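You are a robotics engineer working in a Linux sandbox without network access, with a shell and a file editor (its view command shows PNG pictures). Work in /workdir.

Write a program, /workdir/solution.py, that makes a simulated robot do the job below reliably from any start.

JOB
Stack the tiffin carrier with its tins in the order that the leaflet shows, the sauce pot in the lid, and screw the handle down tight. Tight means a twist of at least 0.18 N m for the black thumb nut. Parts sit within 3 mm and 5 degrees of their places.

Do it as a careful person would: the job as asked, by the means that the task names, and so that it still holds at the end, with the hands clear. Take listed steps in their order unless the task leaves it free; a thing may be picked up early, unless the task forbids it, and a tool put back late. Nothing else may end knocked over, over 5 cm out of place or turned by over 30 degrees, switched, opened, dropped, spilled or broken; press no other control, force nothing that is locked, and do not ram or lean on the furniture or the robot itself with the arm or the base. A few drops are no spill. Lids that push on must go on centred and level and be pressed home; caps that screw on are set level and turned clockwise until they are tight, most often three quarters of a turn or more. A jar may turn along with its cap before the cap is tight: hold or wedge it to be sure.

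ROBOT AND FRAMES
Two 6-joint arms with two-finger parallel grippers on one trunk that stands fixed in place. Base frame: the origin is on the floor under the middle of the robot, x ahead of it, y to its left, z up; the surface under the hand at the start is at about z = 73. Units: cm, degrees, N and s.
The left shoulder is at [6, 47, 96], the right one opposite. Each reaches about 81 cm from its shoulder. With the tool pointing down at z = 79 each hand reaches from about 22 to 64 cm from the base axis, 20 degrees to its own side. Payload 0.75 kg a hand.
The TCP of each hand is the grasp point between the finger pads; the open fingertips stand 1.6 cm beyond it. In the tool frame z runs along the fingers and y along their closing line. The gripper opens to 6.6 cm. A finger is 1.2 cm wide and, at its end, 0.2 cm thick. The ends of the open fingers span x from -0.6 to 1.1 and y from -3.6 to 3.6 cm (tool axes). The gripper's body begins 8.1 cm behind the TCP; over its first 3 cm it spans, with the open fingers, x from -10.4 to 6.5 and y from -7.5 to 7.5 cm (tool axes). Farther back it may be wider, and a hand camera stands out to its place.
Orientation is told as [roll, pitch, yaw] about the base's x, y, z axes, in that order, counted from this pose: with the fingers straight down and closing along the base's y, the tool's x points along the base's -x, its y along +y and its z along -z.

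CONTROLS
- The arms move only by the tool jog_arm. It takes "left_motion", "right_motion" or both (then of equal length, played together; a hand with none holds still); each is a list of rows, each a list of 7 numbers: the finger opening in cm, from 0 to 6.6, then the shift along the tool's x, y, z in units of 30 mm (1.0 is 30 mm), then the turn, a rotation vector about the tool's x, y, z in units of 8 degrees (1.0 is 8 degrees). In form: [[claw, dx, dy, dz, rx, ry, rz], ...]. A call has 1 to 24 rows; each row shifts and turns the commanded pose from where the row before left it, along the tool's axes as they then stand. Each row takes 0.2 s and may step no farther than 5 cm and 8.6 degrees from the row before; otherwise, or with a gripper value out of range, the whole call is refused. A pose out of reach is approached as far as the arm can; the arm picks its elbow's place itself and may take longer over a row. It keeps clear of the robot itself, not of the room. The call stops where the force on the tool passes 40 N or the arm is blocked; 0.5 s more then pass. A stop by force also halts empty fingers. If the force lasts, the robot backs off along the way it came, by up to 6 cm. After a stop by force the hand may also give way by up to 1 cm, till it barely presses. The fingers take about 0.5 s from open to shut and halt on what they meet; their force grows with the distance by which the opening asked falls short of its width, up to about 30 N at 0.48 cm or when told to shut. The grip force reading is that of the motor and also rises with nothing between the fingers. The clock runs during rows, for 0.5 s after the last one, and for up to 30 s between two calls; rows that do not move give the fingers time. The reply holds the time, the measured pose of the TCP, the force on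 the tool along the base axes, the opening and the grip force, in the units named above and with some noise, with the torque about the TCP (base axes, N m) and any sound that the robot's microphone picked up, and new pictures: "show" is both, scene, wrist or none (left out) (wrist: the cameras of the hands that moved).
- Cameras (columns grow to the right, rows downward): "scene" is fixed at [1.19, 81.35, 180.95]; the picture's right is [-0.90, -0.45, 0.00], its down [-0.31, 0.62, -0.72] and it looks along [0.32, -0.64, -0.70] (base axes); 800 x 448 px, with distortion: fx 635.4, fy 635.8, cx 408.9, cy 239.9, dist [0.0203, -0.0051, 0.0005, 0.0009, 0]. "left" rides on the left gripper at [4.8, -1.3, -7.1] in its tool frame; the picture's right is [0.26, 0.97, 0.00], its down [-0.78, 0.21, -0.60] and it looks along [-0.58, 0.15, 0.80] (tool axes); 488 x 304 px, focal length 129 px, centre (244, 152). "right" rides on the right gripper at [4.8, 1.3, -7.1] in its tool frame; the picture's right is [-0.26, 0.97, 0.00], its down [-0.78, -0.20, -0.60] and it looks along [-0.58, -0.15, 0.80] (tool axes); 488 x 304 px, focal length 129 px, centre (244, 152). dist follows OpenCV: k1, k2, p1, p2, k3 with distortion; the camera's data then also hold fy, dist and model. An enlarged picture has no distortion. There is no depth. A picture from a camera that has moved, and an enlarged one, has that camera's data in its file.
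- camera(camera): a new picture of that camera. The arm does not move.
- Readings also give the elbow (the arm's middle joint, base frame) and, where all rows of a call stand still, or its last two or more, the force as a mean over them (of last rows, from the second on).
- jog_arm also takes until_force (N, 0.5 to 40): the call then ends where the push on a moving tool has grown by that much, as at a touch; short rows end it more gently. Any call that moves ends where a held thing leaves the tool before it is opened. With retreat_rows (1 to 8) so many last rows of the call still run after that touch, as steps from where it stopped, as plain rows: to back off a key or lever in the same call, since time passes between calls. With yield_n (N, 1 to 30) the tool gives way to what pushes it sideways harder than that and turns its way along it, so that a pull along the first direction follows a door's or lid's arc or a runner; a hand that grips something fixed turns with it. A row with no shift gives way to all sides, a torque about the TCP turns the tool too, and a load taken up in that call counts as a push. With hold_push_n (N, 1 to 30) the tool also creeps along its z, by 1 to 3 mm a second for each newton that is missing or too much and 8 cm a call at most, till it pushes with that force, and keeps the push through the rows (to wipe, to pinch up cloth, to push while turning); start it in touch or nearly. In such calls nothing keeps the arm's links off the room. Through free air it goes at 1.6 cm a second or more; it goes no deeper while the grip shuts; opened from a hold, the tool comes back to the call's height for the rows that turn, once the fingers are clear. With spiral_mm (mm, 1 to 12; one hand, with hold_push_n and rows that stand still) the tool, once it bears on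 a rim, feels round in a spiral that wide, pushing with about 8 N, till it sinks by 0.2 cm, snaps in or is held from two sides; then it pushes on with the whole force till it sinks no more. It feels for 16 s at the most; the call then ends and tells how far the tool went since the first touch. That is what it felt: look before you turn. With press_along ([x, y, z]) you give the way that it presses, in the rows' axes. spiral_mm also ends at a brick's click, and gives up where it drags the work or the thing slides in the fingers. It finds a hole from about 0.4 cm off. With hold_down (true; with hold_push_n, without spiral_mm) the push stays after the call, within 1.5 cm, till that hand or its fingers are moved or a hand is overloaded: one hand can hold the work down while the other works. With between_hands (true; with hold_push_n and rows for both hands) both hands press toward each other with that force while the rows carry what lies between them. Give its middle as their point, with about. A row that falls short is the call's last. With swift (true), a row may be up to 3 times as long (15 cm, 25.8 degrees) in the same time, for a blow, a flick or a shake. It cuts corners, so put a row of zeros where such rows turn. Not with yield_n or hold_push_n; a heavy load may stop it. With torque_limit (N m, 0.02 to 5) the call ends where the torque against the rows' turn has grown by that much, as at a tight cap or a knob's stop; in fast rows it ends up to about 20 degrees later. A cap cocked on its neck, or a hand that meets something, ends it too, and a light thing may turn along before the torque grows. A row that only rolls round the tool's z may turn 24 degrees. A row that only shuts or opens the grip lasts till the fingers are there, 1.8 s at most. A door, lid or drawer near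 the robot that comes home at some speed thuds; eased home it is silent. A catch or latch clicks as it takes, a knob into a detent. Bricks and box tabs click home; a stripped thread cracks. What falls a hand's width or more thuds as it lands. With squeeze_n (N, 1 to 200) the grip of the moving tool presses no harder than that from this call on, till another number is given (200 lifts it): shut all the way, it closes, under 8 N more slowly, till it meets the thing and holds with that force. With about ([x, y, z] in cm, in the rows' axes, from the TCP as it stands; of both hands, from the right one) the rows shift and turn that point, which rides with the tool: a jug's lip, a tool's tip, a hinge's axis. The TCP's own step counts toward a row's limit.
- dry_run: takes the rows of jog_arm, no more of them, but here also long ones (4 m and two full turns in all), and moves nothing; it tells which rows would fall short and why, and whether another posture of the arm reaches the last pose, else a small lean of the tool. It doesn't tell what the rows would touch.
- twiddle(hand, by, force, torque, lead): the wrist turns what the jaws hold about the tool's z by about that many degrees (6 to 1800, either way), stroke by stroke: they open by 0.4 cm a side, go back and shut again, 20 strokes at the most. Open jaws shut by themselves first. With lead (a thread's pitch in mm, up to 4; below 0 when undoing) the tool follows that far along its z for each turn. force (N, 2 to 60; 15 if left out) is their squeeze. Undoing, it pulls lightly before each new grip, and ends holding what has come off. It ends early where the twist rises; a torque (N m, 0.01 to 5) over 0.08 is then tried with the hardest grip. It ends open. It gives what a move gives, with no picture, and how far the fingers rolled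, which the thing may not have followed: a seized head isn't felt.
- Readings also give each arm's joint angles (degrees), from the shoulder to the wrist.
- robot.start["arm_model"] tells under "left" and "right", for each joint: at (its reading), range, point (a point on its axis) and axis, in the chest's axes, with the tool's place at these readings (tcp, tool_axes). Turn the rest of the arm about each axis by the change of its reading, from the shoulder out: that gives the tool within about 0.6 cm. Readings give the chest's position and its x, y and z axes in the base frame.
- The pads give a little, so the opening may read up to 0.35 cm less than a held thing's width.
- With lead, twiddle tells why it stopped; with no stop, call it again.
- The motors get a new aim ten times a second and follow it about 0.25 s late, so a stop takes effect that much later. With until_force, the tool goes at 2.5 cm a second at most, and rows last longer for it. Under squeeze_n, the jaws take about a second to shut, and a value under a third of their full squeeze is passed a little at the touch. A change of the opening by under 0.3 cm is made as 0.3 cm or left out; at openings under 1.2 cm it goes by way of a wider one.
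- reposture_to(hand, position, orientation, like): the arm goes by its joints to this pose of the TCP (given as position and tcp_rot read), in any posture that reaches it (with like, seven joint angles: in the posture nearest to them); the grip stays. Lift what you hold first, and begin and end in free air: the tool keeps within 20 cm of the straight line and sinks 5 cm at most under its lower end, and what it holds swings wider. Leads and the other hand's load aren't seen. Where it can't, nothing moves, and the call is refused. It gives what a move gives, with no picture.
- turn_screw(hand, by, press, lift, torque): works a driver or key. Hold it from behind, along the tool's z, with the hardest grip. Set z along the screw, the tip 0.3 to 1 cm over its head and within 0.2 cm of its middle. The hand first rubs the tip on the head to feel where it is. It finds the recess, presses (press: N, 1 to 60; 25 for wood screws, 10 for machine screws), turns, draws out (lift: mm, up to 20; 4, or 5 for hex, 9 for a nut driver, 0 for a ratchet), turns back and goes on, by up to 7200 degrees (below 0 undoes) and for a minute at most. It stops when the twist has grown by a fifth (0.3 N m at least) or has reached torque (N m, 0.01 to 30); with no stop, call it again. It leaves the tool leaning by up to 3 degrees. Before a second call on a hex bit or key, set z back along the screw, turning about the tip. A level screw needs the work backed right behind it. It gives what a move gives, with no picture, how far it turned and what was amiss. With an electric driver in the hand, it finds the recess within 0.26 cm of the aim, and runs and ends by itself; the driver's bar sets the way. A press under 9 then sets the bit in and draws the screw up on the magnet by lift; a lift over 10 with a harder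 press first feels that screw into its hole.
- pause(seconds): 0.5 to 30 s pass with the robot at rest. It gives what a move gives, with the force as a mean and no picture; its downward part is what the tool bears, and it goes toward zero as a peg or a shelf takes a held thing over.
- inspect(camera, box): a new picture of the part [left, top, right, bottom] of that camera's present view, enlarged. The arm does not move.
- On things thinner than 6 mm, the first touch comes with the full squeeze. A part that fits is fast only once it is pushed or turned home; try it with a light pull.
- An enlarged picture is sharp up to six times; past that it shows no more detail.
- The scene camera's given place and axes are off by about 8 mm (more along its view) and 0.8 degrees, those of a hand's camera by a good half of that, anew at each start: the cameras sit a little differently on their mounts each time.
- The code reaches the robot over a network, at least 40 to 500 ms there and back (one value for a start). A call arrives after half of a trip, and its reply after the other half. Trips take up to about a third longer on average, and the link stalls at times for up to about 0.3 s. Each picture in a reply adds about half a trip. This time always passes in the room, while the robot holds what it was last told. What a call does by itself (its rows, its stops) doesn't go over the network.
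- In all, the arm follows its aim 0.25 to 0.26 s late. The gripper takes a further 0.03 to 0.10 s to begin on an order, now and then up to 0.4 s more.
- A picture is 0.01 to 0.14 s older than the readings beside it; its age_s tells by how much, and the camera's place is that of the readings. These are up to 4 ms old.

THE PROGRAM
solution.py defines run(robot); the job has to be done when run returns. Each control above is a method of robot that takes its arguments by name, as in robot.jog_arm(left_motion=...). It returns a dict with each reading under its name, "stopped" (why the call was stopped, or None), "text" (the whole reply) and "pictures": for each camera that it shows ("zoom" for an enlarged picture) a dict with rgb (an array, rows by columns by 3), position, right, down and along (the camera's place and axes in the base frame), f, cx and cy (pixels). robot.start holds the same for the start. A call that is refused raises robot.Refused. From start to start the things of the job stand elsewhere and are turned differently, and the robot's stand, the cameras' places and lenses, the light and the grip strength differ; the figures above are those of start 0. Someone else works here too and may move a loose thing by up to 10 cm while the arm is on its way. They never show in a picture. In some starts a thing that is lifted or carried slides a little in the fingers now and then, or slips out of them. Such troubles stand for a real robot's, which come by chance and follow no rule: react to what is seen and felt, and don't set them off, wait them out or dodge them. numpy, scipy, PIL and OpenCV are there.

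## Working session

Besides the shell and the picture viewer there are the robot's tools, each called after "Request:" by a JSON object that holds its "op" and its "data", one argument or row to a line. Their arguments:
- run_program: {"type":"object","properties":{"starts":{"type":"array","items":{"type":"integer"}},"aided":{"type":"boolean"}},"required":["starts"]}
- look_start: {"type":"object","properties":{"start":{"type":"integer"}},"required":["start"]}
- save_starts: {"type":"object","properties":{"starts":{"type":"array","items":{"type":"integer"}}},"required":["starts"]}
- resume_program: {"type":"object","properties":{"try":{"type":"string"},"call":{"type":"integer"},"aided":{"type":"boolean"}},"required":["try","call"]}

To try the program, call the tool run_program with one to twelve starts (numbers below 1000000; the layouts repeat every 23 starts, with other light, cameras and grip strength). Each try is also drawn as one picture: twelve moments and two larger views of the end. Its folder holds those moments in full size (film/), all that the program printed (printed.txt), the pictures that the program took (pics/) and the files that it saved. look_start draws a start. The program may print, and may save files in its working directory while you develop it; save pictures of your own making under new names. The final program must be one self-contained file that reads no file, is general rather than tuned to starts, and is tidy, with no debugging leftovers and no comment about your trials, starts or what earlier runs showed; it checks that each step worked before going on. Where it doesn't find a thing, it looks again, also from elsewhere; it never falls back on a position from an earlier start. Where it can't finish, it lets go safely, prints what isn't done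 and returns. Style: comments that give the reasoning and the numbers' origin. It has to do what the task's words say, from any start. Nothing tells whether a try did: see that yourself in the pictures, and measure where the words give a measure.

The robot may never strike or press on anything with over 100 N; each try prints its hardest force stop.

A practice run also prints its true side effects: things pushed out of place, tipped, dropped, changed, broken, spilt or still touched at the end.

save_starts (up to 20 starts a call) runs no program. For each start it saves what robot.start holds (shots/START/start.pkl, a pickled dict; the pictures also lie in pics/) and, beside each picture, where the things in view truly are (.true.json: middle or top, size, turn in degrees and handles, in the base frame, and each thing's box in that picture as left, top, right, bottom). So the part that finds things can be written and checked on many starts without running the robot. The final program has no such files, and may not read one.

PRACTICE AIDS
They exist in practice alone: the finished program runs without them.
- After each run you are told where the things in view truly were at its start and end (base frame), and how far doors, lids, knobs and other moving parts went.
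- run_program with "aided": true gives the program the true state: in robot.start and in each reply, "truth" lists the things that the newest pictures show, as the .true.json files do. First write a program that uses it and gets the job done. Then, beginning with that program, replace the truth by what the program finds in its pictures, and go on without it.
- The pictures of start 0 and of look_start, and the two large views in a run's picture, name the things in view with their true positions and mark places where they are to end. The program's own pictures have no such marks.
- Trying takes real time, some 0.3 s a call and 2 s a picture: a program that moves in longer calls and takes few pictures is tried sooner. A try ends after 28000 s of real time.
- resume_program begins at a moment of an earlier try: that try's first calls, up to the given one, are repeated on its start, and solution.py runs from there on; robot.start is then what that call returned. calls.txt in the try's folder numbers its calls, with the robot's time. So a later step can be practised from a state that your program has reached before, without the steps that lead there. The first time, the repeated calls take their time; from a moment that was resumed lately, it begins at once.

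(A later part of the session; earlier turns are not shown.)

```bash
cd /workdir; cat src/5_world.py src/6_finding.py
```

```text
# ---------------------------------------------------------------------------
# The world: the things' poses and the arms' errors, adjusted together to all
# that the pictures have shown. The joint readings repeat to a tenth of a
# millimetre but are off by millimetres and degrees; the pictures tell by how much.
# ---------------------------------------------------------------------------

# How far an upright pose may be from its first guess: shifts in cm and turns in degrees, in its own axes.
FLAT = np.array([3, 3, .03, .15, .15, 20])      # on the board
LOOSE = np.array([3, 3, .6, 15, 15, 20])        # over its edge, or not yet known
HELD = np.array([.4, .4, .4, 5, 5, 5])          # in the fingers
STANCE = np.array([.03, .03, .03, .06, .06, .06])       # a tool, beyond what its arm's fifteen errors explain
BENT = np.array([.15, .15, .15, .6, .6, .6])        # the same under a load or a push


# The rounds of a search: its blur as a share of the spread, the share of poses kept, the outline points used.
BREEDING = [(.25, .05, 60), (.2, .035, 100), (.13, .025, 100), (.1, .02, 150), (.06, .015, 150), (.03, .01, 200),
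            (0, .007, 200), (0, 0, 250)]
PENALTY = .012      # of two poses that fit alike, the one nearer to the guess wins


def levelled(pose, z=BOARD_TOP):
    return shift(z=z - pose[2, 3]) @ upright(pose)


def own_axes(spread, pose):
    """Six numbers that are meant for an upright thing, for one that may be lying."""
    vertical = np.tile(pose[2, :3] ** 2, 2)
    return np.repeat(spread[0::3], 3) * (1 - vertical) + np.repeat(spread[2::3], 3) * vertical


class Place:
    """A pose that holds for a while: where a thing stands, how it sits in a hand, or a tool's local error."""

    def __init__(self, pose, spread, hand=None, guess=None):
        self.pose, self.spread, self.hand = pose, np.asarray(spread, float), hand
        self.guess = pose if guess is None else guess


class Thing:
    def __init__(self, name, kind, place=None):
        self.name, self.kind, self.place, self.solids = name, kind, place, tuple(SHAPES[kind])
        self.top = kind, name.split()[0], shift()       # what shows from above: its kind, colour and pose
        self.grasp = self.home = None       # how it was last taken, and from where
        self.match = .7     # a true fit matches at least this share of its outline, a false one about .4

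    @property
    def pose(self):
        hand = self.place.hand
        return hand.tool @ self.place.pose if hand else self.place.pose


class Sighting:
    """A fit, with the weight that is left once its shared errors are allowed for."""

    def __init__(self, fit, place):
        self.pose, self.best, self.place, self.trust = fit.pose, fit.best, place, 1.
        picture, hand = fit.picture, place.hand
        self.viewer = (picture.arm, picture.read, picture.stance)
        self.holder = hand and (hand, hand.read, hand.stance)
        # The shapes hold to 0.15 mm. Blur shifts an outline by a quarter pixel, which reads as depth.
        ray = np.r_[inv(fit.pose)[:3, 3] - fit.points.mean(0), 0, 0, 0]
        size = np.sqrt(fit.points.var(0).sum())
        floor = np.diag([.015] * 3 + [.015 / size / RAD] * 3) ** 2
        floor += np.outer(ray, ray) * (ray @ ray) * (.25 / picture.f / size) ** 2
        self.information = np.linalg.inv(np.linalg.inv(fit.information) + floor)

    def linearise(self):
        """The misfit, and its slopes by all that it depends on."""
        arm, read, stance = self.viewer
        tool, pose = arm.true(read) @ stance.pose, self.place.pose
        movers = [(-1, arm, read, stance, tool)]
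        if self.place.hand is arm:
            pose, movers = tool @ pose, []
        elif self.holder:
            hand, read, stance = self.holder
            movers.append((1, hand, read, stance, hand.true(read) @ stance.pose))
            pose = movers[1][-1] @ pose
        camera = tool @ arm.lens()
        slopes = {self.place: np.eye(6), arm: np.c_[np.zeros((6, 9)), -frame_twists(pose, camera)]}
        for sign, mover, read, stance, frame in movers:
            slopes.setdefault(mover, np.zeros((6, 15)))[:, :9] = sign * mover.error_twists(pose, read)
            slopes[stance] = sign * frame_twists(pose, frame)
        return to_vector(inv(camera @ self.pose) @ pose) - self.best, slopes


class World:
    def __init__(self, arms):
        self.arms, self.things, self.board = arms, [], None
        self.sightings, self.lasting = [], None       # the first `lasting` sightings are kept for good

    def adjust(self, rounds=3):
        """Gauss-Newton over all errors and places; sightings that disagree with the rest lose weight."""
        for turn in range(rounds):
            terms = [s.linearise() for s in self.sightings]
            places = [p for p in dict.fromkeys(p for _, slopes in terms for p in slopes) if p not in self.arms]
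            spreads = [a.SPREAD for a in self.arms] + [p.spread for p in places]
            ends = np.cumsum([len(spread) for spread in spreads])
            index = dict(zip(self.arms + places, np.split(np.arange(ends[-1]), ends[:-1])))
            off = np.concatenate([a.errors for a in self.arms] + [to_vector(inv(p.guess) @ p.pose) for p in places])
            matrix = np.diag(np.concatenate(spreads) ** -2.)
            pull = -matrix @ off
            for sighting, (misfit, slopes) in zip(self.sightings, terms):
                if turn:
                    sighting.trust = 1 / (1 + misfit @ sighting.information @ misfit / 15)
                columns, slope = np.concatenate([index[p] for p in slopes]), np.hstack(list(slopes.values()))
                weighted = slope.T @ sighting.information * sighting.trust
                matrix[np.ix_(columns, columns)] += weighted @ slope
                pull[columns] -= weighted @ misfit
            step = np.linalg.solve(matrix, pull)
            for arm in self.arms:
                arm.errors += step[index[arm]]
            for place in places:
                place.pose = place.pose @ from_vector(step[index[place]])

    def outline(self, picture, thing, pose):
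        """What a picture shows of a thing at `pose`; other things, and the other hand, may hide it."""
        camera = picture.camera()
        others = [(inv(o.pose), o.solids) for o in self.things if o not in (thing, self.board)]
        others += [(inv(arm.tool), arm.blocks()) for arm in self.arms
                   if arm is not picture.arm and picture.stance is picture.arm.stance]

        def hidden(points):
            covered = np.zeros(len(points), bool)
            for frame, solids in others:
                local, eye = carry(frame @ pose, points), carry(frame, camera[:3, 3])
                if bounds(solids).hides(local, eye, 0.).any():
                    for solid in solids:
                        covered |= solid.hides(local, eye, 0.)
            return covered

        return picture.outline(thing.solids, inv(camera) @ pose, hidden)

    def explore(self, pictures, thing, pose, spread, pivot, count):
        """The pose, within about `spread` round `pivot`, whose outline lies best on the pictures' edges.

        Rims, food and neighbouring parts give many parallel edges, on which a fit that only goes
        downhill would come to rest. So poses are drawn at random, and the best are bred ever more narrowly.
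        """
        views, chance = [], np.random.default_rng(0)
        for picture in pictures:
            points, directions = self.outline(picture, thing, pose)
            if len(points) >= 12:
                order = chance.permutation(len(points))
                seen = inv(picture.camera()) @ pose
                scale = picture.f / np.linalg.norm(carry(seen, points), axis=1).mean()      # pixels to a cm
                views.append((picture, seen, points[order], directions[order], scale))
                pivot = shift(*points.mean(0)) if pivot is None else pivot
        if not views:
            return pose
        slack = .15 if len(views) > 1 else 0.       # cm by which two cameras may disagree

        def moves(draws):
            poses = np.tile(np.eye(4), (len(draws), 1, 1))
            poses[:, :3, 3] = draws[:, :3] * spread[:3]
            poses[:, :3, :3] = Rotation.from_rotvec(draws[:, 3:] * spread[3:], degrees=True).as_matrix()
            return pivot @ poses @ inv(pivot)

        draws = chance.standard_normal((count, 6)) * chance.uniform(0, 1, (count, 1))
        for coarse, kept, size in BREEDING:
            poses = moves(draws)
            merit = -PENALTY * np.abs(draws).sum(1)
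            for picture, seen, points, directions, scale in views:
                blur = max(1., scale * slack, scale * coarse * spread[0])
                merit += picture.scores(seen @ poses, points[:size], directions[:size], blur) / len(views)
            best = draws[np.argsort(-merit)[:int(kept * count) + 1]]
            a, b, c = best[chance.integers(len(best), size=(3, count // 5))]
            draws = np.r_[best, a + (b - c) * chance.uniform(0, .7, (len(a), 1))]
        return pose @ moves(best[:1])[0]

    def fit(self, picture, thing, doubt, pose=None):
        """Fits a thing that is within `doubt` cm of its pose (or of `pose`), without any effect on what is known."""
        camera = picture.camera()
        pose = picture.pose_of(thing) if pose is None else pose
        spread = np.minimum(thing.place.spread + own_axes([0, 0, 1, 2, 2, 0], pose) * doubt,
                            np.repeat([1, 8], 3) * doubt)
        reach = min(doubt * picture.f / np.linalg.norm(camera[:3, 3] - pose[:3, 3]), 30)
        if thing is not self.board and reach > 3:
            likely = spread * own_axes([1, 1, .5, .5, .5, 1], pose)
            pose, reach = self.explore([picture], thing, pose, likely, None, 1000), 2.5
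        points, directions = self.outline(picture, thing, pose)
        return picture.fit(points, directions, inv(camera) @ pose, spread, reach) if len(points) >= 12 else None

    def refine(self, pictures, things, doubts, least=.5):
        """Fits things in all pictures, ever more narrowly, and keeps the fits that match `least` of the outline.

        Returns the matches of the first thing.
        """
        if self.lasting:
            del self.sightings[self.lasting:-40]
        earlier = len(self.sightings)
        for doubt in doubts:
            fits = [(self.fit(picture, thing, doubt), thing) for thing in things for picture in pictures]
            fits = [(fit, thing) for fit, thing in fits if fit and fit.match >= least]
            self.sightings[earlier:] = [Sighting(fit, thing.place) for fit, thing in fits]
            self.adjust()
        return [fit.match for fit, thing in fits if thing is things[0]]

    def inside(self, points):
        """How far within the board's edge points lie, seen from above."""
        return ([44, 17] - np.abs(carry(inv(self.board.pose), points)[..., :2])).min(-1)

    def ground(self, points):
        """The height of the board or the table under points."""
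        return np.where(self.inside(points) > 0, BOARD_TOP, TABLE_TOP)


# ---------------------------------------------------------------------------
# Finding things. The pictures are laid flat onto level planes; a thing is where
# its edges and its colours, each at its own height, agree with them.
# ---------------------------------------------------------------------------

CELL = .25
CORNER = np.array([10., -80.])          # the map spans what the arms can reach
MAP_SIZE = (288, 576)
BOARD_BLUE = np.array([100., 138., 175.])       # the board in neutral light, for the white balance
TIN_COLOURS = ("green", "red", "white", "yellow")


def paints(rgb):
    """How much each pixel of a white-balanced picture looks like each paint, from 0 to 1."""
    r, g, b = np.moveaxis(rgb, -1, 0)
    top = np.maximum(np.maximum(r, g), b) + 10

    def above(value, level, width):
        return np.clip((value - level) / width + .5, 0, 1)

    bright = above(top, 105, 40)
    return {"blue": above((b - r) / top, .2, .1) * above((b - g) / top, .08, .08) * above(top, 60, 20),
            "green": above((g - np.maximum(r, b)) / top, .08, .12),
            "red": above((r - np.maximum(g, b)) / top, .25, .2) * above((b - g) / top, -.16, .12),
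            "yellow": above((g - b) / top, .25, .2) * above((g - r) / top, -.33, .1) * above((r - g) / top, 0, .1),
            "white": (1 - above((top - np.minimum(np.minimum(r, g), b)) / top, .24, .14)) * bright,
            "black": 1 - bright}


def balance(pictures):
    """Gives each picture the colours it would have in neutral light, going by the blue board."""
    for arm in {p.arm for p in pictures}:
        own = np.vstack([p.rgb[p.free] for p in pictures if p.arm is arm]).astype(np.float32)
        blue = own[(own[:, 2] > 1.25 * own[:, 0]) & (own[:, 2] > 50)]
        if len(blue) < 500:
            raise Trouble("the board is not in view")
        arm.gain = (BOARD_BLUE / np.median(blue, axis=0)).astype(np.float32)


class Map:
    """Some pictures, laid flat at any height and merged, the nearer view counting more."""

    def __init__(self, pictures):
        self.pictures, self.layers = pictures, {}

    def layer(self, z):
        if z not in self.layers:
            x, y = np.indices(MAP_SIZE).reshape(2, -1) * CELL + CORNER[:, None]
            total, sums = 1e-6, {}
            for picture in self.pictures:
                points = carry(inv(picture.camera()), np.c_[x, y, np.full_like(x, z)])
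                lookup = picture.pixels(points).reshape(*MAP_SIZE, 2).astype(np.float32)
                weight = (picture.shows(points) * (30 / np.linalg.norm(points, axis=1)) ** 4).reshape(MAP_SIZE)
                flat = cv2.remap(picture.smooth, lookup, None, cv2.INTER_LINEAR)
                # Edges as complex numbers of twice their direction: both signs of a step add up, clutter cancels.
                edge = ((cv2.Sobel(flat, -1, 0, 1) + 1j * cv2.Sobel(flat, -1, 1, 0)) ** 2).sum(2) / 64
                fields = paints(cv2.remap(picture.rgb, lookup, None, cv2.INTER_LINEAR) * picture.arm.gain)
                fields["edge"] = edge / (np.abs(edge) + 5 ** 2)
                total = total + weight
                sums = {key: sums.get(key, 0) + weight * field for key, field in fields.items()}
            self.layers[z] = {key: fft.fft2((value / total).astype(np.complex64)) for key, value in sums.items()}
        return self.layers[z]

    def match(self, marks):
        """For each cell, the weighted sum of the fields under marks (field, point, weight) set off from it."""
        total = 0
        for field, points, weights in marks:
            heights = np.round(points[:, 2] / .8) * .8 + TABLE_TOP
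            for z in np.unique(heights):
                kernel = np.zeros(MAP_SIZE, np.complex64)
                cells = np.round(points[heights == z, :2] / CELL).astype(int)
                np.add.at(kernel, tuple(cells.T), weights[heights == z])
                total = total + self.layer(z)[field] * fft.fft2(kernel).conj()
        return fft.ifft2(total).real


def patch(x, y, z, inside=lambda x, y: True):
    return np.array([[a, b, z] for a in np.arange(*x, CELL) for b in np.arange(*y, CELL) if inside(a, b)])


def ring(inner, outer, z, x=0.):
    return patch((-outer, outer), (-outer, outer), z, lambda a, b: inner <= np.hypot(a, b) <= outer) + [x, 0, 0]


@functools.lru_cache(None)
def looks(kind, colour):
    """The colours by which a part is known from above: (paint, points, weight)."""
    def both_ears(z):
        return np.vstack([ring(.5, .95, z, x) for x in RODS[:, 0]])

    if kind == "tin":
        return [(colour, both_ears(3.3), .7), (colour, ring(5.1, 5.45, 3.6), .3)]
    return {"lid": [("green", ring(0, 5.2, .4), .7), ("green", both_ears(.9), .3)],
            "frame": [("white", ring(0, 5.2, .8), .7), ("white", both_ears(.8), .3), ("white", ring(6.3, 7, .8), -.5)],
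            "pot": [("white", ring(0, 1.9, 2.7), .6)],
            "handle": [("black", patch((-2.75, 2.8), (-.5, .6), 4.6), .7), ("white", both_ears(.4), .3)],
            "nut": [("black", ring(.4, 1., 1.3), 1.), ("black", ring(2., 2.6, 1.3), -1.)]}[kind]


def search(chart, kind, colour, rest):
    """The best score of a part in each cell of the map, and the heading that gives it."""
    rest = shift(z=BOARD_TOP - TABLE_TOP) @ rest
    points, directions = outline(SHAPES[kind], carry(inv(rest), [0, 0, 1e3]), CELL,
                                 lambda p: p[:, 2] < 6)     # the rods' tips are too small to count
    best, headings = np.full(MAP_SIZE, -9.), np.zeros(MAP_SIZE)
    turns = 360 if posture(kind, rest) else 1 if kind in ROUND else 180
    for angle in range(0, turns, 20 if kind in ROUND else 4):
        pose = turn_z(angle) @ rest
        along = directions @ pose[:3, :3].T
        marks = [("edge", carry(pose, points), -(along[:, 0] + 1j * along[:, 1]) ** 2 / len(points))]
        painted = shift(z=BOARD_TOP - TABLE_TOP) if kind == "nut" else pose     # a nut is a black spot either way up
        marks += [(paint, carry(painted, where), np.full(len(where), weight / len(where)))
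                  for paint, where, weight in looks(kind, colour)]
        score = chart.match(marks)
        headings[score > best] = angle
        best = np.maximum(best, score)
    return best, headings


def find_board(pictures):
    chart = Map(pictures)
    blue = fft.ifft2(chart.layer(BOARD_TOP)["blue"]).real > .5
    blue = cv2.morphologyEx(blue.astype(np.uint8), cv2.MORPH_OPEN, np.ones((7, 7), np.uint8))
    if blue.sum() * CELL ** 2 < 1000:       # a third of its area
        raise Trouble("the board is not in view")
    centre, (width, length), angle = cv2.minAreaRect(np.argwhere(blue).astype(np.float32))
    return shift(*(CORNER + CELL * np.array(centre)), TABLE_TOP) @ turn_z(angle + 90 * (length > width))


def board_only(picture):
    """The picture with nothing left in it but the board's silhouette, so that no other edge can be taken for it."""
    blue = (paints(picture.rgb * picture.arm.gain)["blue"] > .5) & picture.free
    blue = cv2.morphologyEx(blue.astype(np.uint8), cv2.MORPH_OPEN, np.ones((5, 5), np.uint8))
    plain = copy.copy(picture)
    plain.smooth = np.zeros_like(picture.smooth)
    if blue.any():
        cv2.fillConvexPoly(plain.smooth, cv2.convexHull(cv2.findNonZero(blue)), (99, 99, 99))
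    plain.smooth = cv2.GaussianBlur(plain.smooth, (0, 0), 1.5)
    return plain


def on_leaflet(board, across, up):
    """Points on the leaflet, whose foot is about 23 cm behind the board's middle and which leans back by 30 degrees."""
    return board[:3, 3] + np.stack([23 + up / 2, across, up * np.cos(30 * RAD)], axis=-1)


def read_order(picture, board):
    """The tins' colours from the bottom up in the leaflet's drawing of the finished carrier, or None.

    The drawing is in the bottom row: four bands of colour with the green lid as a fifth. Every
    order is tried at every place there, and is as good as its worst band. White is the lack of paint.
    """
    points = on_leaflet(board, *np.meshgrid(np.arange(-34, 34, .1), np.arange(-4, 16, .1)))
    lookup = picture.pixels(carry(inv(picture.camera()), points.reshape(-1, 3))).astype(np.float32)
    paint = paints(cv2.remap(picture.rgb, lookup.reshape(*points.shape[:2], 2), None, cv2.INTER_LINEAR)
                   * picture.arm.gain)
    paint["white"] = 1 - np.max([paint[colour] for colour in TIN_COLOURS if colour != "white"], axis=0)
    scores = collections.defaultdict(float)
    for pitch in range(10, 14):     # mm; 11.5 on the sheet, which may stand nearer or farther
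        band = {colour: cv2.blur(paint[colour], (14, pitch)) for colour in TIN_COLOURS}
        for order in itertools.permutations(TIN_COLOURS):
            bands = [np.roll(band[colour], -i * pitch, 0) for i, colour in enumerate(order + ("green",))]
            scores[order] = max(scores[order], np.min(bands, axis=0).max())
    best, second = sorted(scores, key=scores.get)[:-3:-1]
    debug("leaflet", best, scores[best], second, scores[second])
    return best if scores[best] > max(.5, scores[second] + .1) else None
```

```bash
cd /workdir; cat src/7_arm.py src/8_room.py
```

```text
# ---------------------------------------------------------------------------
# Moving an arm
# ---------------------------------------------------------------------------

OPEN = 6.6
# Friction holds each joint until its command is this far ahead (degrees, measured on the arms).
PLAY = np.array([.15, .8, .35, .18, .22, .15])


class Stopped(Trouble):
    """The robot ended a move early."""


def between(a, b, step, turn):
    """Poses from a (left out) to b on a straight line, `step` cm and `turn` degrees apart at the most."""
    way = to_vector(inv(a) @ b)
    count = int(max(np.linalg.norm(way[:3]) / step, np.linalg.norm(way[3:]) / turn)) + 1
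    return [a @ from_vector(way * i / count) for i in range(1, count + 1)]


class Arm(Linkage):
    """One arm. `read` is its reading, `aim` its command, and `tool` where it really is."""

    def __init__(self, robot, name):
        self.robot, self.name, self.side = robot, name, 1 if name == "right" else -1
        start = robot.start
        self.read = shift()
        self.note(start)
        self.aim, self.claw, self.gain = self.read, OPEN, np.ones(3, np.float32)
        self.play, self.synced = np.zeros(6), False
        super().__init__(np.add(start["chest position"], start["arm_model"][name]["point"][1]),
                         inv(self.read) @ camera_pose(start["pictures"][name]))
        self.parked = self.forward([30 * self.side, -30, 110, 0, 100, 0])       # high up, near its shoulder

    def note(self, reply):
        before, self.read = self.read, shift(*reply[self.name + "_position"])
        self.read[:3, :3] = Rotation.from_euler("xyz", reply[self.name + "_tcp_rot"], degrees=True).as_matrix()
        self.read = self.read @ DOWN
        self.gap, self.force = reply[self.name + "_finger_gap"], np.array(reply[self.name + "_ft_force"])
        self.reply = reply
        # The tool's local error outlasts small moves.
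        if (np.abs(to_vector(inv(before) @ self.read)) > [6, 6, 6, 12, 12, 12]).any():
            self.stance = Place(shift(), STANCE)

    @property
    def tool(self):
        return self.true(self.read) @ self.stance.pose

    def blocks(self, gap=None):
        return hand_blocks(round(self.gap if gap is None else gap, 1), self.side)

    def send(self, aims, **options):
        """Commands a row for each pose, or more where it would pass a row's limits of 5 cm and 8.6 degrees."""
        aims = [pose for a, b in zip([self.aim] + aims, aims) for pose in between(a, b, 4.8, 8.4)]
        for first in range(0, len(aims), 24):
            path, sag = [self.aim] + aims[first:first + 24], self.sag()
            rows = [[self.claw, *(to_vector(inv(a) @ b) / [3, 3, 3, 8, 8, 8]).tolist()] for a, b in zip(path, path[1:])]
            self.note(self.robot.jog_arm(**{self.name + "_motion": rows}, **options))
            self.aim = path[-1]
            for step in np.diff([self.joints(pose) for pose in path], axis=0):
                self.play = np.clip(self.play + step, -PLAY, PLAY)
            if self.reply["stopped"]:
                self.guess_aim(sag)
                raise Stopped(f"the {self.name} arm stopped: {self.reply['stopped']}")

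    def sag(self):
        """How far the joints' commands are ahead of them on account of the weight that they bear."""
        return self.joints(self.aim) - self.play - self.joints(self.read)

    def guess_aim(self, sag):
        """After a call that chose its own end, the command is known only roughly."""
        self.aim, self.play, self.synced = self.forward(self.joints(self.read) + sag), np.zeros(6), False

    def sync(self):
        """Rows are steps from a command that no reading tells. A move by joints sets it to a known pose."""
        if not self.synced:
            angles = Rotation.from_matrix((self.aim @ DOWN)[:3, :3]).as_euler("xyz", degrees=True)
            self.note(self.robot.reposture_to(hand=self.name, position=self.aim[:3, 3].tolist(),
                                              orientation=angles.tolist()))
            self.synced = True

    def follow(self, angles, **options):
        """Goes through joint readings. The command leads each joint by its sag and, while it turns, its play."""
        way = np.clip(np.diff([self.joints(self.read), *angles], axis=0) / .06, -1, 1)
        self.send([self.forward(q) for q in angles + way * PLAY + self.sag()], **options)

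    def move(self, goal, step=1., **options):
        poses = between(self.read, self.as_read(goal @ inv(self.stance.pose)), step, min(4 * step, 6))
        self.follow([self.joints(pose) for pose in poses], **options)

    def nudge(self, turns):
        """Turns some joints a little, and leaves the others at rest in the middle of their play."""
        self.follow([self.joints(self.read) + turns])

    def miss(self, goal, at=np.eye(4)):
        """How far a frame `at` on the tool is from where `goal` wants it: a shift and a turn, in the base's axes."""
        now, wanted = self.tool @ at, goal @ at
        return np.r_[wanted[:3, 3] - now[:3, 3], to_vector(wanted @ inv(now))[3:]]

    def settle(self, goal, within=.15, tries=5, step=1., **options):
        """Moves, and moves again by what friction and sag have left over."""
        for _ in range(tries):
            self.move(goal, step, **options)
            miss = self.miss(goal)
            if np.linalg.norm(miss[:3]) < within and np.linalg.norm(miss[3:]) < 5 * within:
                break
        return np.linalg.norm(miss[:3])

    def trim(self, goal, points, within, tries=12):
        """Brings points on the tool over their places at `goal`, by the wrist alone; returns the worst miss.

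        The joints stick and slip by some tenths of a degree, which is least harm at the wrist.
        Each try lands anew, and a joint that is near enough is left alone.
        """
        for attempt in range(tries + 1):
            now = carry(self.tool, points)
            miss = (carry(goal, points) - now)[:, :2]
            worst = np.linalg.norm(miss, axis=1).max()
            if worst < within * (1 + attempt / tries) or attempt == tries:
                return worst
            _, pivots, axes = self.chain(self.joints(self.read))
            effect = np.array([np.cross(axes[j], now - pivots[j])[:, :2].ravel() * RAD for j in (3, 4, 5)]).T
            turns = np.linalg.solve(effect.T @ effect + 1e-4 * np.eye(3), effect.T @ miss.ravel())
            size = np.abs(effect * turns).max(0)
            self.nudge(np.r_[0, 0, 0, turns * (size >= min(.6 * within, size.max()))])

    def roll(self, to, step=23., **options):
        """Turns the last joint alone to an angle; a row that only rolls may turn 24 degrees. True if it got there."""
        turn, sag = to - self.joints(self.aim)[5], self.sag()
        count = min(int(abs(turn) / step) + 1, 24)
        rows = [[self.claw, 0, 0, 0, 0, 0, turn / count / 8]] * count
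        self.note(self.robot.jog_arm(**{self.name + "_motion": rows}, **options))
        if self.reply["stopped"]:
            self.guess_aim(sag)
        else:
            self.aim, self.play[5] = self.aim @ turn_z(turn), np.sign(turn) * PLAY[5]
        return not self.reply["stopped"]

    def grip(self, opening, **options):
        self.claw = float(opening)
        self.send([self.aim] * 3, **options)

    def develop(self, data):
        """A picture also tells the newest reading: the arm creeps on for a second after a move."""
        picture = Picture(data, self)
        self.read = picture.read
        return picture

    def picture(self):
        return self.develop(self.robot.camera(camera=self.name)["pictures"][self.name])

    def zoom(self, whole, point, radius):
        """An enlarged picture of what lies within `radius` cm of a point, or None if that is out of view."""
        point = carry(inv(whole.camera()), [point])
        size = np.array(whole.rgb.shape[1::-1])
        middle = whole.pixels(point)[0]
        if point[0, 2] < 1 or (middle < 0).any() or (middle > size).any():
            return None
        # Away from the picture's middle the wide lens stretches things by 1 / cos^2 of the angle.
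        pixels = radius * whole.f * np.linalg.norm(point) / point[0, 2] ** 2
        half = size / 2 * np.clip(2 * pixels / size[1], 1 / 6, 1)
        middle = np.clip(middle, half, size - half)
        reply = self.robot.inspect(camera=self.name, box=np.r_[middle - half, middle + half].tolist())
        return self.develop(reply["pictures"]["zoom"])


# ---------------------------------------------------------------------------
# Keeping clear: the room between a hand, its load and everything else
# ---------------------------------------------------------------------------

def gap_to(solids, pose, cloud):
    """The least distance from a shape at `pose` to a cloud of points; 5 cm stands for any more."""
    local = carry(inv(pose), cloud)
    local = local[bounds(solids).distance(local) < 5]
    if not len(local):
        return 5.
    return min(5., *(solid.distance(local).min() for solid in solids))


class Room:
    """The surroundings, less the things that a move is meant to touch, with shapes (solids, pose) added."""

    def __init__(self, world, *left_out, added=()):
        self.board, self.ground = world.board.pose[:3, 3], world.ground
        shapes = [(t.solids, t.pose) for t in world.things if t not in (world.board, *left_out)]
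        self.cloud = np.vstack([carry(pose, skin(solids)) for solids, pose in [*shapes, *added]])

    def furniture(self, points):
        """The least distance from points to the furniture.

        The leaflet, 27 high and 42 wide, stands 2 cm or more behind the board and leans back by
        30 degrees. A wall rises 13 cm beyond the board's right end and a fridge 20 beyond its left.
        The robot's stand is 83 high and ends at x = 18.
        """
        x, y, z = (points - self.board).T
        leaflet = np.maximum(np.maximum((19 - x) * .87 + z * .5, np.abs(y) - 30), z - 28)
        stand = np.maximum(points[:, 0] - 18.2, points[:, 2] - 84)
        return min(leaflet.min(), stand.min(), 57 + y.min(), 64 - y.max())

    def around(self, arm, tool, gap=None, load=None):
        """The room round a hand at `tool`, and round its load, which is (solids, pose in the hand)."""
        blocks = arm.blocks(gap)
        points = carry(tool, corners(blocks))
        # The fingertips have to come close to the board; the body behind them doesn't.
        body = points[corners(blocks)[:, 2] < -2, 2].min() - BOARD_TOP
        room = min(gap_to(blocks, tool, self.cloud), self.furniture(points), body)
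        _, _, elbow, wrist, _, _ = arm.chain(arm.joints(tool))[1]
        along = np.clip((self.cloud - elbow) @ (wrist - elbow) / FOREARM ** 2, 0, 1)
        room = min(room, np.linalg.norm(self.cloud - elbow - np.outer(along, wrist - elbow), axis=1).min() - 3.5)
        return min(room, self.round_thing(load[0], tool @ load[1])) if load else room

    def round_thing(self, solids, pose):
        return min(gap_to(solids, pose, self.cloud), self.furniture(carry(pose, skin(solids))))


def leaning(tool):
    """Whether a tool leans farther from straight down than it ever does with a tin."""
    return tilt(tool) < 143


def sweep(arm, a, b):
    """Poses from a to b. The wrist moves as the first three joints would move it, and the tool turns about the
    vertical, the way round that its last joint allows: a level load stays level. A leaning tool goes by joints."""
    qa, qb = arm.joints(a), arm.joints(b)
    spin = (qb - qa) @ [1, 0, 0, 0, 0, -1]
    rest = np.r_[0, 0, 0, to_vector(inv(a) @ turn_z(-spin) @ b)[3:]]
    for count in itertools.count(int(max(abs(spin) / 7, np.abs(qb - qa)[:3].max() / 4)) + 1, 3):
        poses = [a]
        for t in np.arange(1, count + 1) / count:
            by_joints, points, _ = arm.chain(qa + t * (qb - qa))
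            level = turn_z(t * spin) @ a @ from_vector(t * rest)
            level[:3, 3] = points[3] + HAND * level[:3, 2]
            poses.append(by_joints if leaning(a) or leaning(b) else level)
        steps = np.abs([to_vector(inv(p) @ q) for p, q in zip(poses, poses[1:])])
        if np.linalg.norm(steps[:, :3], axis=1).max() < 2.5 and np.linalg.norm(steps[:, 3:], axis=1).max() < 7.5:
            return poses[1:]


def lifted(arm, tool, z):
    """The pose raised to height z, and drawn toward the shoulder as far as reach asks."""
    pose = shift(z=max(z - tool[2, 3], 0)) @ tool
    wrist = carry(pose, [0, 0, -HAND]) - arm.shoulder
    out = np.hypot(*wrist[:2])
    limit = np.sqrt(max(59.6 ** 2 - wrist[2] ** 2, 0))      # the straight arm spans 60.6
    return shift(*(wrist[:2] / out * min(limit - out, 0))) @ pose


SIDESTEPS = [shift()] + [turn_z(a) @ shift(d) @ turn_z(-a) for d in (4, 9, 15) for a in range(0, 360, 45)]
# 2.5 cm covers the sag and the lag of an arm on the move.
BERTH = 2.5


def route(arm, start, goal, room, load=None):
    """The lowest clear way between two readings, so that what slips falls least far; None if there is none."""
    def space(pose):
        return room.around(arm, arm.true(pose), load=load) if arm.slack(pose) > -4 else -9.

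    def clear(poses, needed):
        return all(space(pose) >= needed for pose in poses[len(poses) // 2:] + poses[:len(poses) // 2])

    def exits(end, z):
        """Roomy poses at height z to which the tool can rise from an end, coming no nearer to things than it is."""
        tops = (lifted(arm, step @ end, z) for step in SIDESTEPS)
        needed = min(space(end) - .4, 1.5)
        return list(itertools.islice((top for top in tops if space(top) >= BERTH
                                      and clear(sweep(arm, end, top), needed)), 3))

    for z in TABLE_TOP + np.array([6, 10, 14, 19, 24, 28, 33]):
        for detour, a, b in itertools.product((0, .25), exits(start, z), exits(goal, z)):
            across = sweep(arm, a, b)
            if detour:
                middle = across[len(across) // 2]
                middle = shift(*(arm.shoulder - middle[:3, 3])[:2] * detour) @ middle
                across = sweep(arm, a, middle) + sweep(arm, middle, b)
            if clear(across, BERTH - .3):
                # Each leg ends with a pause, or the lagging arm would cut the corner.
                return sweep(arm, start, a) + [a] + across + [b] + sweep(arm, b, goal)
    return None
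```

```bash
cd /workdir; cat src/9a_scout.py src/9b_plans.py
```

```text
# ---------------------------------------------------------------------------
# Looking round
# ---------------------------------------------------------------------------

# Views of the right arm that cover its half of the table from above the rods, with the wrist
# turned enough to tell its errors apart: the TCP's place, its heading, and leans ahead and aside.
VIEWS = [((31, -39, 103), 0, 0, 0), ((51, -39, 103), 0, 8, 0), ((44, -30, 102), 100, 0, 12),
         ((50, -17, 103), 15, 15, 0), ((46, -13, 103), 15, 52, 0), ((33, -13, 103), 0, 0, -8),
         ((42, -26, 102), -75, 0, -10)]
PARTS = [(colour + " tin", "tin") for colour in TIN_COLOURS] + [
    ("lid", "lid"), ("frame", "frame"), ("pot", "pot"), ("handle", "handle"), ("nut 1", "nut"), ("nut 2", "nut")]
GRID = np.dstack([*(np.indices(MAP_SIZE) * CELL + CORNER[:, None, None]), np.full(MAP_SIZE, BOARD_TOP)])
PADS = shift(.2, 0, 1.)         # the middle of the fingertips' hold, in the tool's frame
SLIDE = np.array([.55, .13, .7, 5, 11, 11])     # how far a held thing may have slid and swung there


class Lost(Trouble):
    """A thing is not where it was believed to be."""

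    def __init__(self, thing):
        super().__init__(f"the {thing.name} is not where it was")
        self.thing = thing


def view_pose(arm, place, yaw, ahead, aside):
    return (shift(*np.multiply(place, [1, arm.side, 1])) @ turn_z(arm.side * yaw) @ turn_y(-ahead)
            @ turn_x(arm.side * aside) @ DOWN)


def feet(thing, pose):
    """Points that must be on the board for a thing to rest flat on it."""
    return carry(pose, {"handle": [*RODS, 4.4 * UP], "nut": [.6 * UP, 2 * UP]}.get(thing.kind, [0 * UP]))


def moved_by(thing, pose):
    """How far another pose would take a thing, seen from above; round things have no heading."""
    points = [0 * UP, 2 * UP] if thing.kind in ROUND else RODS
    return np.linalg.norm((carry(pose, points) - carry(thing.pose, points))[:, :2], axis=1).max()


class Scout:
    """Finds the things and keeps track of them."""

    def __init__(self, robot):
        self.left, self.right = self.arms = [Arm(robot, "left"), Arm(robot, "right")]
        self.world = World(self.arms)
        self.part = {name: Thing(name, kind) for name, kind in PARTS}
        self.frame = self.part["frame"]

    def load(self, arm):
        return next((thing for thing in self.world.things if thing.place.hand is arm), None)

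    def other(self, arm):
        return self.left if arm is self.right else self.right

    def travel(self, arm, goal):
        """Takes a hand, with its load, to about a pose, clear of everything."""
        thing, other = self.load(arm), self.other(arm)
        if (np.abs(arm.miss(goal)) < [1.5, 1.5, 1.5, 8, 8, 8]).all():
            return
        room = Room(self.world, thing, added=[(other.blocks(), other.tool)])
        arm.sync()
        poses = route(arm, arm.read, arm.as_read(goal), room, thing and (thing.solids, thing.place.pose))
        if poses is None:
            raise Trouble(f"the {arm.name} hand finds no clear way")
        arm.follow([arm.joints(pose) for pose in poses])

    def park(self, arm):
        if np.linalg.norm(arm.miss(arm.parked)[:3]) > 5:
            self.travel(arm, arm.true(arm.parked))

    def survey(self):
        for arm in self.arms:
            # Tipping the shoulder back lifts the hand, also from the edge of its reach.
            arm.send(sweep(arm, arm.aim, arm.forward(arm.joints(arm.aim) + [0, -10, 0, 0, 5, 0])))
        pictures = []
        for arm in (self.right, self.left):
            arm.send(sweep(arm, arm.aim, arm.parked))
            arm.sync()
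        for arm in self.arms:
            for view in VIEWS:
                arm.send(sweep(arm, arm.aim, view_pose(arm, *view)))
                pictures.append(arm.picture())
            arm.send(sweep(arm, arm.aim, arm.parked))
        self.calibrate(pictures)
        chart = Map(pictures)
        missing = [thing for thing in self.part.values() if not self.find(thing, chart)]
        self.world.lasting = len(self.world.sightings)
        for thing in missing:
            with contextlib.suppress(Trouble):      # it may show once other things have been taken away
                self.seek(thing)

    def calibrate(self, pictures):
        """The board's straight edges, seen in many postures, give the arms' errors."""
        world = self.world
        balance(pictures)
        world.board = Thing("board", "board", Place(find_board(pictures), [3, 3, .01, .02, .02, 3]))
        world.things, world.sightings, world.lasting = [world.board], [], None
        world.refine([board_only(picture) for picture in pictures], [world.board], (6, 6, 3), .25)
        world.sightings.clear()
        if len(world.refine(pictures, [world.board], (1.5, .7), .25)) < len(pictures) / 2:
            raise Trouble("the board's edges don't match the pictures")

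    def read_leaflet(self):
        for arm in (self.right, self.left):
            self.park(self.other(arm))
            self.travel(arm, view_pose(arm, *VIEWS[4]))
            zoom = arm.zoom(arm.picture(), on_leaflet(self.world.board.pose, 10, 5), 15)
            order = zoom and read_order(zoom, self.world.board.pose)
            if order:
                return order
        raise Trouble("the leaflet can't be read")

    def stand(self, thing, pose):
        """Gives a thing a new place. Away from the board's edge it rests flat, on the board or on the table."""
        how = posture(thing.kind, pose)
        if thing.kind == "nut" and how == LYING:
            pose = pose @ roll_to(-pose[2])
        rest = RESTS[thing.kind][how]
        plane = pose @ inv(rest)
        on_board = self.world.inside(feet(thing, pose)).min() > .8
        on_table = self.world.inside(carry(pose, skin(thing.solids))).max() < -.2
        z = BOARD_TOP if on_board else TABLE_TOP
        if (on_board or on_table) and tilt(plane) < 5 and abs(plane[2, 3] - z) < 1:
            thing.place = Place(levelled(plane, z) @ rest, own_axes(FLAT, rest))
        else:
            thing.place = Place(pose, own_axes(LOOSE, rest))

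    def find(self, thing, chart):
        """Searches a map for a thing, upright or else lying, on the table where nothing else is known to be."""
        world = self.world
        x, y, _ = np.moveaxis(GRID - world.board.pose[:3, 3], -1, 0)
        free = (world.inside(GRID) > -13) & (x > -21) & ((x < 19) | (np.abs(y) > 30))       # not on the leaflet
        for other in world.things:
            if other not in (thing, world.board) and not other.place.hand and other.pose[2, 3] < BOARD_TOP + 3:
                taken = {"nut": 2.2, "pot": 3, "handle": 1.5}.get(other.kind, 5.5)
                free &= np.linalg.norm(GRID[..., :2] - other.pose[:2, 3], axis=2) > taken
        kind, colour, top = thing.top
        for rest in RESTS[kind][:INVERTED]:
            score, headings = search(chart, kind, colour, top @ rest)
            cell = np.unravel_index(np.where(free, score, -9).argmax(), MAP_SIZE)
            plane = shift(*GRID[cell]) @ turn_z(headings[cell])
            debug("search", thing.name, score[cell], pp(plane))
            if score[cell] < (1 if kind == "nut" else thing.match):     # shadows pass for a nut up to 0.9
                continue
            if kind == "nut":       # too small to be fitted from afar; it is examined before it is taken
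                self.stand(thing, levelled(plane, world.ground(GRID[cell])) @ rest)
            elif not self.verify(thing, plane @ rest, chart.pictures):
                continue
            world.things += [thing] * (thing not in world.things)
            return True
        return False

    def verify(self, thing, guess, pictures):
        """Gives a thing the place near a guess where it fits the pictures. False if it doesn't."""
        world, before = self.world, thing.place
        # Of the two headings that look alike, keep to the one that the thing had.
        if before and not tilt(guess) and np.cos((heading(guess) - heading(thing.pose)) * RAD) < 0:
            guess = guess @ turn_z(180)
        rough = thing.place = Place(guess, own_axes(LOOSE, guess))
        world.refine(pictures, [thing], (1.2, .8), .4)
        self.stand(thing, thing.pose)
        world.sightings = [sighting for sighting in world.sightings if sighting.place is not rough]
        matches = world.refine(pictures, [thing], (.5,), .4)
        debug("found", thing.name, pp(thing.pose), np.array(matches))
        if max(matches, default=0) < thing.match:
            world.sightings = [sighting for sighting in world.sightings if sighting.place is not thing.place]
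            thing.place = before
        return thing.place is not before

    def seek(self, thing):
        """Looks for a thing from one view after another, beginning where it was last seen."""
        last = thing.pose if thing.place else self.world.board.pose
        views = [(arm, view_pose(arm, *view)) for arm in self.arms if not self.load(arm) for view in VIEWS]
        pictures = []
        for arm, view in sorted(views, key=lambda item: apart(item[1], last)):
            if not self.load(self.other(arm)):
                self.park(self.other(arm))
            self.travel(arm, view)
            pictures.append(arm.picture())
            if self.find(thing, Map(pictures)):
                return
        raise Trouble(f"the {thing.name} is not to be seen")

    def examine(self, nut, picture):
        """The best fit of a nut in any posture. Black on black, its collar shows only in an enlarged picture."""
        world, place, options = self.world, nut.place, []
        middle = carry(nut.pose, 1.2 * UP)
        zoom = picture.arm.zoom(picture, middle, 3.5) or picture
        for how, rest in enumerate(RESTS["nut"]):
            plane = shift(*middle[:2], world.ground(middle)) @ turn_z(heading(place.pose @ inv(rest)))
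            spread = own_axes([.8, .8, .4, 6, 6, 25 if how == LYING else .1], rest)
            for angle in range(0, 360, 45 if how == LYING else 360):
                self.stand(nut, plane @ turn_z(angle) @ rest)
                likely = np.minimum(spread, 5 * nut.place.spread)
                fit = world.fit(zoom, nut, .2, world.explore([zoom], nut, nut.pose, likely, shift(z=1.2), 1500))
                if fit:
                    # Edges found count for a posture and edges missed against it. An inverted
                    # nut has much the outline of an upright one, but of one that is 6 mm too low.
                    sunk = carry(nut.pose - zoom.camera() @ fit.found, UP)[2]
                    options.append(((fit.match - .5) * len(fit.points) / (1 + (sunk / .5) ** 2), fit))
        nut.place = place
        debug("examined", np.array([o[0] for o in options]))
        return max(options, key=lambda option: option[0], default=(0, None))[1]

    def confirm(self, thing, picture):
        """Measures a standing thing anew. False if it was moved or has fallen over; it has then been found again."""
        world = self.world
        fits = ([self.examine(thing, picture)] if thing.kind == "nut"
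                else [world.fit(picture, thing, doubt) for doubt in (.4, 1.2)])
        best = max(filter(None, fits), key=lambda fit: fit.match, default=None)
        if best and best.match > thing.match:
            found = best.picture.camera() @ best.found
            toppled = posture(thing.kind, found) != posture(thing.kind, thing.pose)
            moved = moved_by(thing, found)
            if moved > .3 or toppled or thing.kind == "nut":
                self.stand(thing, found)
            world.sightings.append(Sighting(best, thing.place))
            world.adjust()
            debug("confirm", thing.name, best.match, "moved", moved, pp(thing.pose))
            return moved < 1.5 and not toppled
        debug("confirm failed", thing.name, best and best.match)
        if not self.find(thing, Map([picture])):
            raise Lost(thing)
        return False

    def track(self, thing, picture, witnesses=()):
        """Measures how a held thing sits in the fingers, in a picture from that hand.

        From one side, a swung thing can look much like a straight one. So each guess is also
        held against the other camera's pictures, and has to fit the better the larger the slip is.
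        """
        world, hand, before, options = self.world, thing.place.hand, thing.place.pose, []
        pivot = inv(before) @ PADS
        pivot[:2, 3] = 0        # on the thing's axis, about which a tin turns as its wall slides along
        for pictures in [[], [picture], [picture, *witnesses]][:2 + bool(witnesses)]:
            fit = world.fit(picture, thing, .25, world.explore(pictures, thing, thing.pose, SLIDE, pivot, 3000))
            if fit:
                pose = hand.lens() @ fit.found
                seen = [other.match for view in witnesses if (other := world.fit(view, thing, .3, hand.tool @ pose))]
                slip = np.abs(to_vector(inv(before @ pivot) @ pose @ pivot) / SLIDE).sum()
                options.append((fit.match + .5 * np.mean(seen or 0) - .04 * slip, fit, pose))
        score, fit, pose = max(options, key=lambda option: option[0], default=(0, None, None))
        if not fit or fit.match < .6:
            raise Lost(thing)
        thing.place = Place(pose, HELD, hand)
        world.sightings.append(Sighting(fit, thing.place))
        debug("track", thing.name, fit.match, np.array([o[0] for o in options]), to_vector(inv(before @ pivot) @ pose @ pivot))
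# ---------------------------------------------------------------------------
# Grasps, and choosing where to take and to put things
# ---------------------------------------------------------------------------

# pose: the tool in the thing's frame. opening: the fingers on the way in. width: what they close on.
# useful: held so, an upright part can go onto the carrier, and a toppled one can be given a quarter turn.
Grasp = collections.namedtuple("Grasp", "pose opening width cost useful")
ABOVE = 5.      # the hand looks from this high over a grasp, and leaves by the same way
LEANS = (0, 12, -12, 24, -24)
TURNING = 40    # a hand that leans so, and 50 degrees the other way after a quarter turn, stays 1 cm off the board


def pinch(azimuth, radius, z, spin, lean, depth):
    """A tool whose pads meet a point, with the fingertips `depth` beyond it, leaning about its closing line.

    At a spin of 90 degrees the closing line is radial. The pads' middle is 0.2 cm along the tool's x.
    A leaning finger's corner hangs lower, so it goes in less deep.
    """
    return (turn_z(azimuth) @ shift(radius, 0, z) @ turn_z(spin) @ DOWN @ turn_y(lean)
            @ shift(-.2 * (radius > 0), 0, depth - 1.6 - .55 * abs(np.sin(lean * RAD))))


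@functools.lru_cache(None)
def grasps(kind, side, how):
    if how != UPRIGHT:
        return [grasp._replace(pose=inv(RESTS[kind][how]) @ grasp.pose) for grasp in toppled_grasps(kind, side, how)]
    found = []
    for azimuth, lean in itertools.product(range(0, 360, 15), LEANS + (TURNING,) * (kind in ROUND)):
        cost, from_ear = abs(lean) / 12, min(azimuth % 180, -azimuth % 180)
        if kind == "tin" and from_ear >= 30:
            # By the wall, short of the food. Only half way between the ears does the hand pass
            # between the rods, and only on one side of the fingers does the camera see an ear.
            found += [Grasp(pinch(azimuth, 5.36, 3., spin * side, lean, .85), 2.6, .26, cost + (spin > 0),
                            from_ear == 90 and spin < 0 and not lean) for spin in (-90, 90)]
        elif kind == "lid":
            found.append(Grasp(pinch(azimuth, 0, 1.1, 90, lean, .45), OPEN, 5.2, cost, not from_ear and cost < 2))
        elif kind == "pot":
            found.append(Grasp(pinch(azimuth, 0, 2., 90, lean, .45), 6.2, 4.4, cost, cost < 2))
        elif kind == "nut":
            found.append(Grasp(pinch(azimuth, 0, 1.3, 90, lean, .65), 4., 2.6, cost, not lean))
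        elif kind == "handle" and not from_ear:
            found.append(Grasp(pinch(azimuth, 0, 4.4, 0, lean, .9), 3.6, 1.64, cost, cost < 2))
        elif kind == "frame" and not from_ear:
            # By a rod below its thread, closing along the frame so that it can't swing down.
            found += [Grasp(pinch(azimuth, ROD_X, 16.2, spin, lean, .8), 3., .6, cost, False) for spin in (-90, 90)]
    return found


def toppled_grasps(kind, side, how):
    """Grasps of a part that is not upright, in the frame of the plane that it rests on."""
    for lean in (*LEANS, TURNING):
        cost, turns = abs(lean) / 12, lean == TURNING
        if kind == "handle":
            # To turn it, the fingers have to close along it, and only a leg is thin enough that way.
            # On one of the legs the hand's camera ends on the high side.
            for s, spin in itertools.product((1, -1), (90, -90)):
                leg = RESTS[kind][how] @ shift(s * 4.62, 0, .2) @ turn_y(-s * 23.3) @ shift(z=1.7) @ turn_x(-90)
                yield Grasp(leg @ pinch(0, 0, .3, spin, lean, .7) @ shift(-.2), 2., .4, cost,
                            turns and spin < 0 and s == side)
        elif how == LYING:
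            # The nut's top is toward x, the side from which it is set upright. At a pinch it is taken by its ends.
            for spin in (0, 180):
                yield Grasp(pinch(0, 0, 1.3, spin, lean, .65), 4., 2.6, cost, turns and not spin)
                yield Grasp(shift(-.3) @ pinch(0, 0, 1.3, spin + 90, lean, .65), 3.6, 2., cost + 2, False)
        else:
            yield from (Grasp(pinch(0, 0, .95, spin, lean, .65), 4., 2.6, cost, turns) for spin in range(0, 360, 15))


def merit(arm, pose, grasp, room):
    """How good a grasp of a thing at `pose` is; None where it is out of reach or too close to something."""
    tool = pose @ grasp.pose
    raised = shift(z=ABOVE) @ tool
    ease = arm.ease(tool)
    ease = min(ease, arm.ease(raised)) if ease > 2 else ease
    if ease <= 2:
        return None
    tips = carry(tool, np.vstack(fingers(grasp.opening)))
    under = (tips[:, 2] - room.ground(tips)).min()      # a fingertip may just rest on the board's edge
    clear = min(room.around(arm, shift(z=z) @ tool, grasp.opening) for z in (0, 2.5)) if under > -.2 else 0
    sight = np.linspace(carry(raised, arm.mount[:3, 3]), tool[:3, 3], 8)
    above = min(room.around(arm, raised, OPEN), room.furniture(sight)) if clear > .5 else 0
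    if above < 1:
        return None
    return min(ease, 20) / 10 + min(clear, above, 2.5) + 4 * min(under - .3, 0) - grasp.cost


def ranked(arm, thing, pose, room, useful=False):
    """The possible grasps of a thing at `pose`, or only the useful ones, as (merit, grasp), best first."""
    options = [(merit(arm, pose, grasp, room), grasp)
               for grasp in grasps(thing.kind, arm.side, posture(thing.kind, pose)) if grasp.useful or not useful]
    return sorted((option for option in options if option[0] is not None), key=lambda option: -option[0])


def spots(world, margin, step):
    """Level places on the board, `margin` within its edge."""
    points = carry(world.board.pose, [[u, v, .8] for u in np.arange(margin - 44, 44.1 - margin, step)
                                      for v in np.arange(margin - 17, 17.1 - margin, step)])
    return np.c_[points[:, :2], np.full(len(points), BOARD_TOP)]


def reach(arm, points):
    return np.linalg.norm((points - arm.shoulder)[..., :2], axis=-1)


def plan_move(world, thing, wanted, added=(), turning=False):
    """An arm, its grasp and a free place to take a thing to; None if there are none.

    `wanted(place, room)` gives a place's merit, or None. Shapes in `added` will come to stand in the room.
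    With `turning`, the thing ends a quarter turn nearer to upright.
    """
    left, right = world.arms
    now, later = Room(world, thing), Room(world, thing, added=added)
    how = posture(thing.kind, thing.pose) - turning
    radius = {"nut": 1.3, "pot": 2.2, "handle": 5.}.get(thing.kind, TIN_RADIUS)
    points = spots(world, min(radius + 1.5, 4.), 2.)
    free = np.array([np.linalg.norm(later.cloud[:, :2] - point[:2], axis=1).min() for point in points]) - radius

    def plans_at(point, arm, picks):
        worth = None
        for angle in range(0, 360, 15):
            place = shift(*point) @ turn_z(angle) @ RESTS[thing.kind][how]
            if world.inside(feet(thing, place)).min() < 2.5 or later.round_thing(thing.solids, place) < 1.2:
                continue
            worth = worth if angle and thing.kind in ROUND and how != LYING else wanted(place, later)
            for first, grasp in picks * (worth is not None):
                rolled = place @ inv(roll_to(grasp.pose[:3, 2])) if (thing.kind, how) == ("nut", LYING) else place
                second = merit(arm, rolled, grasp, now)
                if second is not None:
                    # A long turn of the wrist makes a thing swing in the fingers.
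                    turn = abs(arm.joints(rolled @ grasp.pose)[5] - arm.joints(thing.pose @ grasp.pose)[5])
                    yield worth + first + second - turn / 180, arm, grasp, rolled
                    break

    for arm in [thing.place.hand] if thing.place.hand else [right, left]:
        picks = ([(0, thing.grasp._replace(pose=inv(thing.place.pose)))] if thing.place.hand
                 else ranked(arm, thing, thing.pose, now, useful=turning))
        # Roomy places come first that the right hand reaches with ease; a leaning tool reaches 8 cm farther.
        cost = np.abs(reach(right, points) - 43).clip(9) + reach(arm, points).clip(58) - 2 * free.clip(max=7)
        cost += .1 * np.linalg.norm(points - thing.pose[:3, 3], axis=1)
        possible = (free > 1.2) & (reach(arm, points) < 66 + radius) & bool(picks)
        found = (list(plans_at(point, arm, picks)) for point in points[possible][np.argsort(cost[possible])][:80])
        plans = sum(itertools.islice(filter(None, found), 4), [])
        if plans:
            return max(plans, key=lambda plan: plan[0])[1:]
    return None


def best_merit(arm, thing, place, room, useful):
    return max((worth for worth, _ in ranked(arm, thing, place, room, useful)), default=None)
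```

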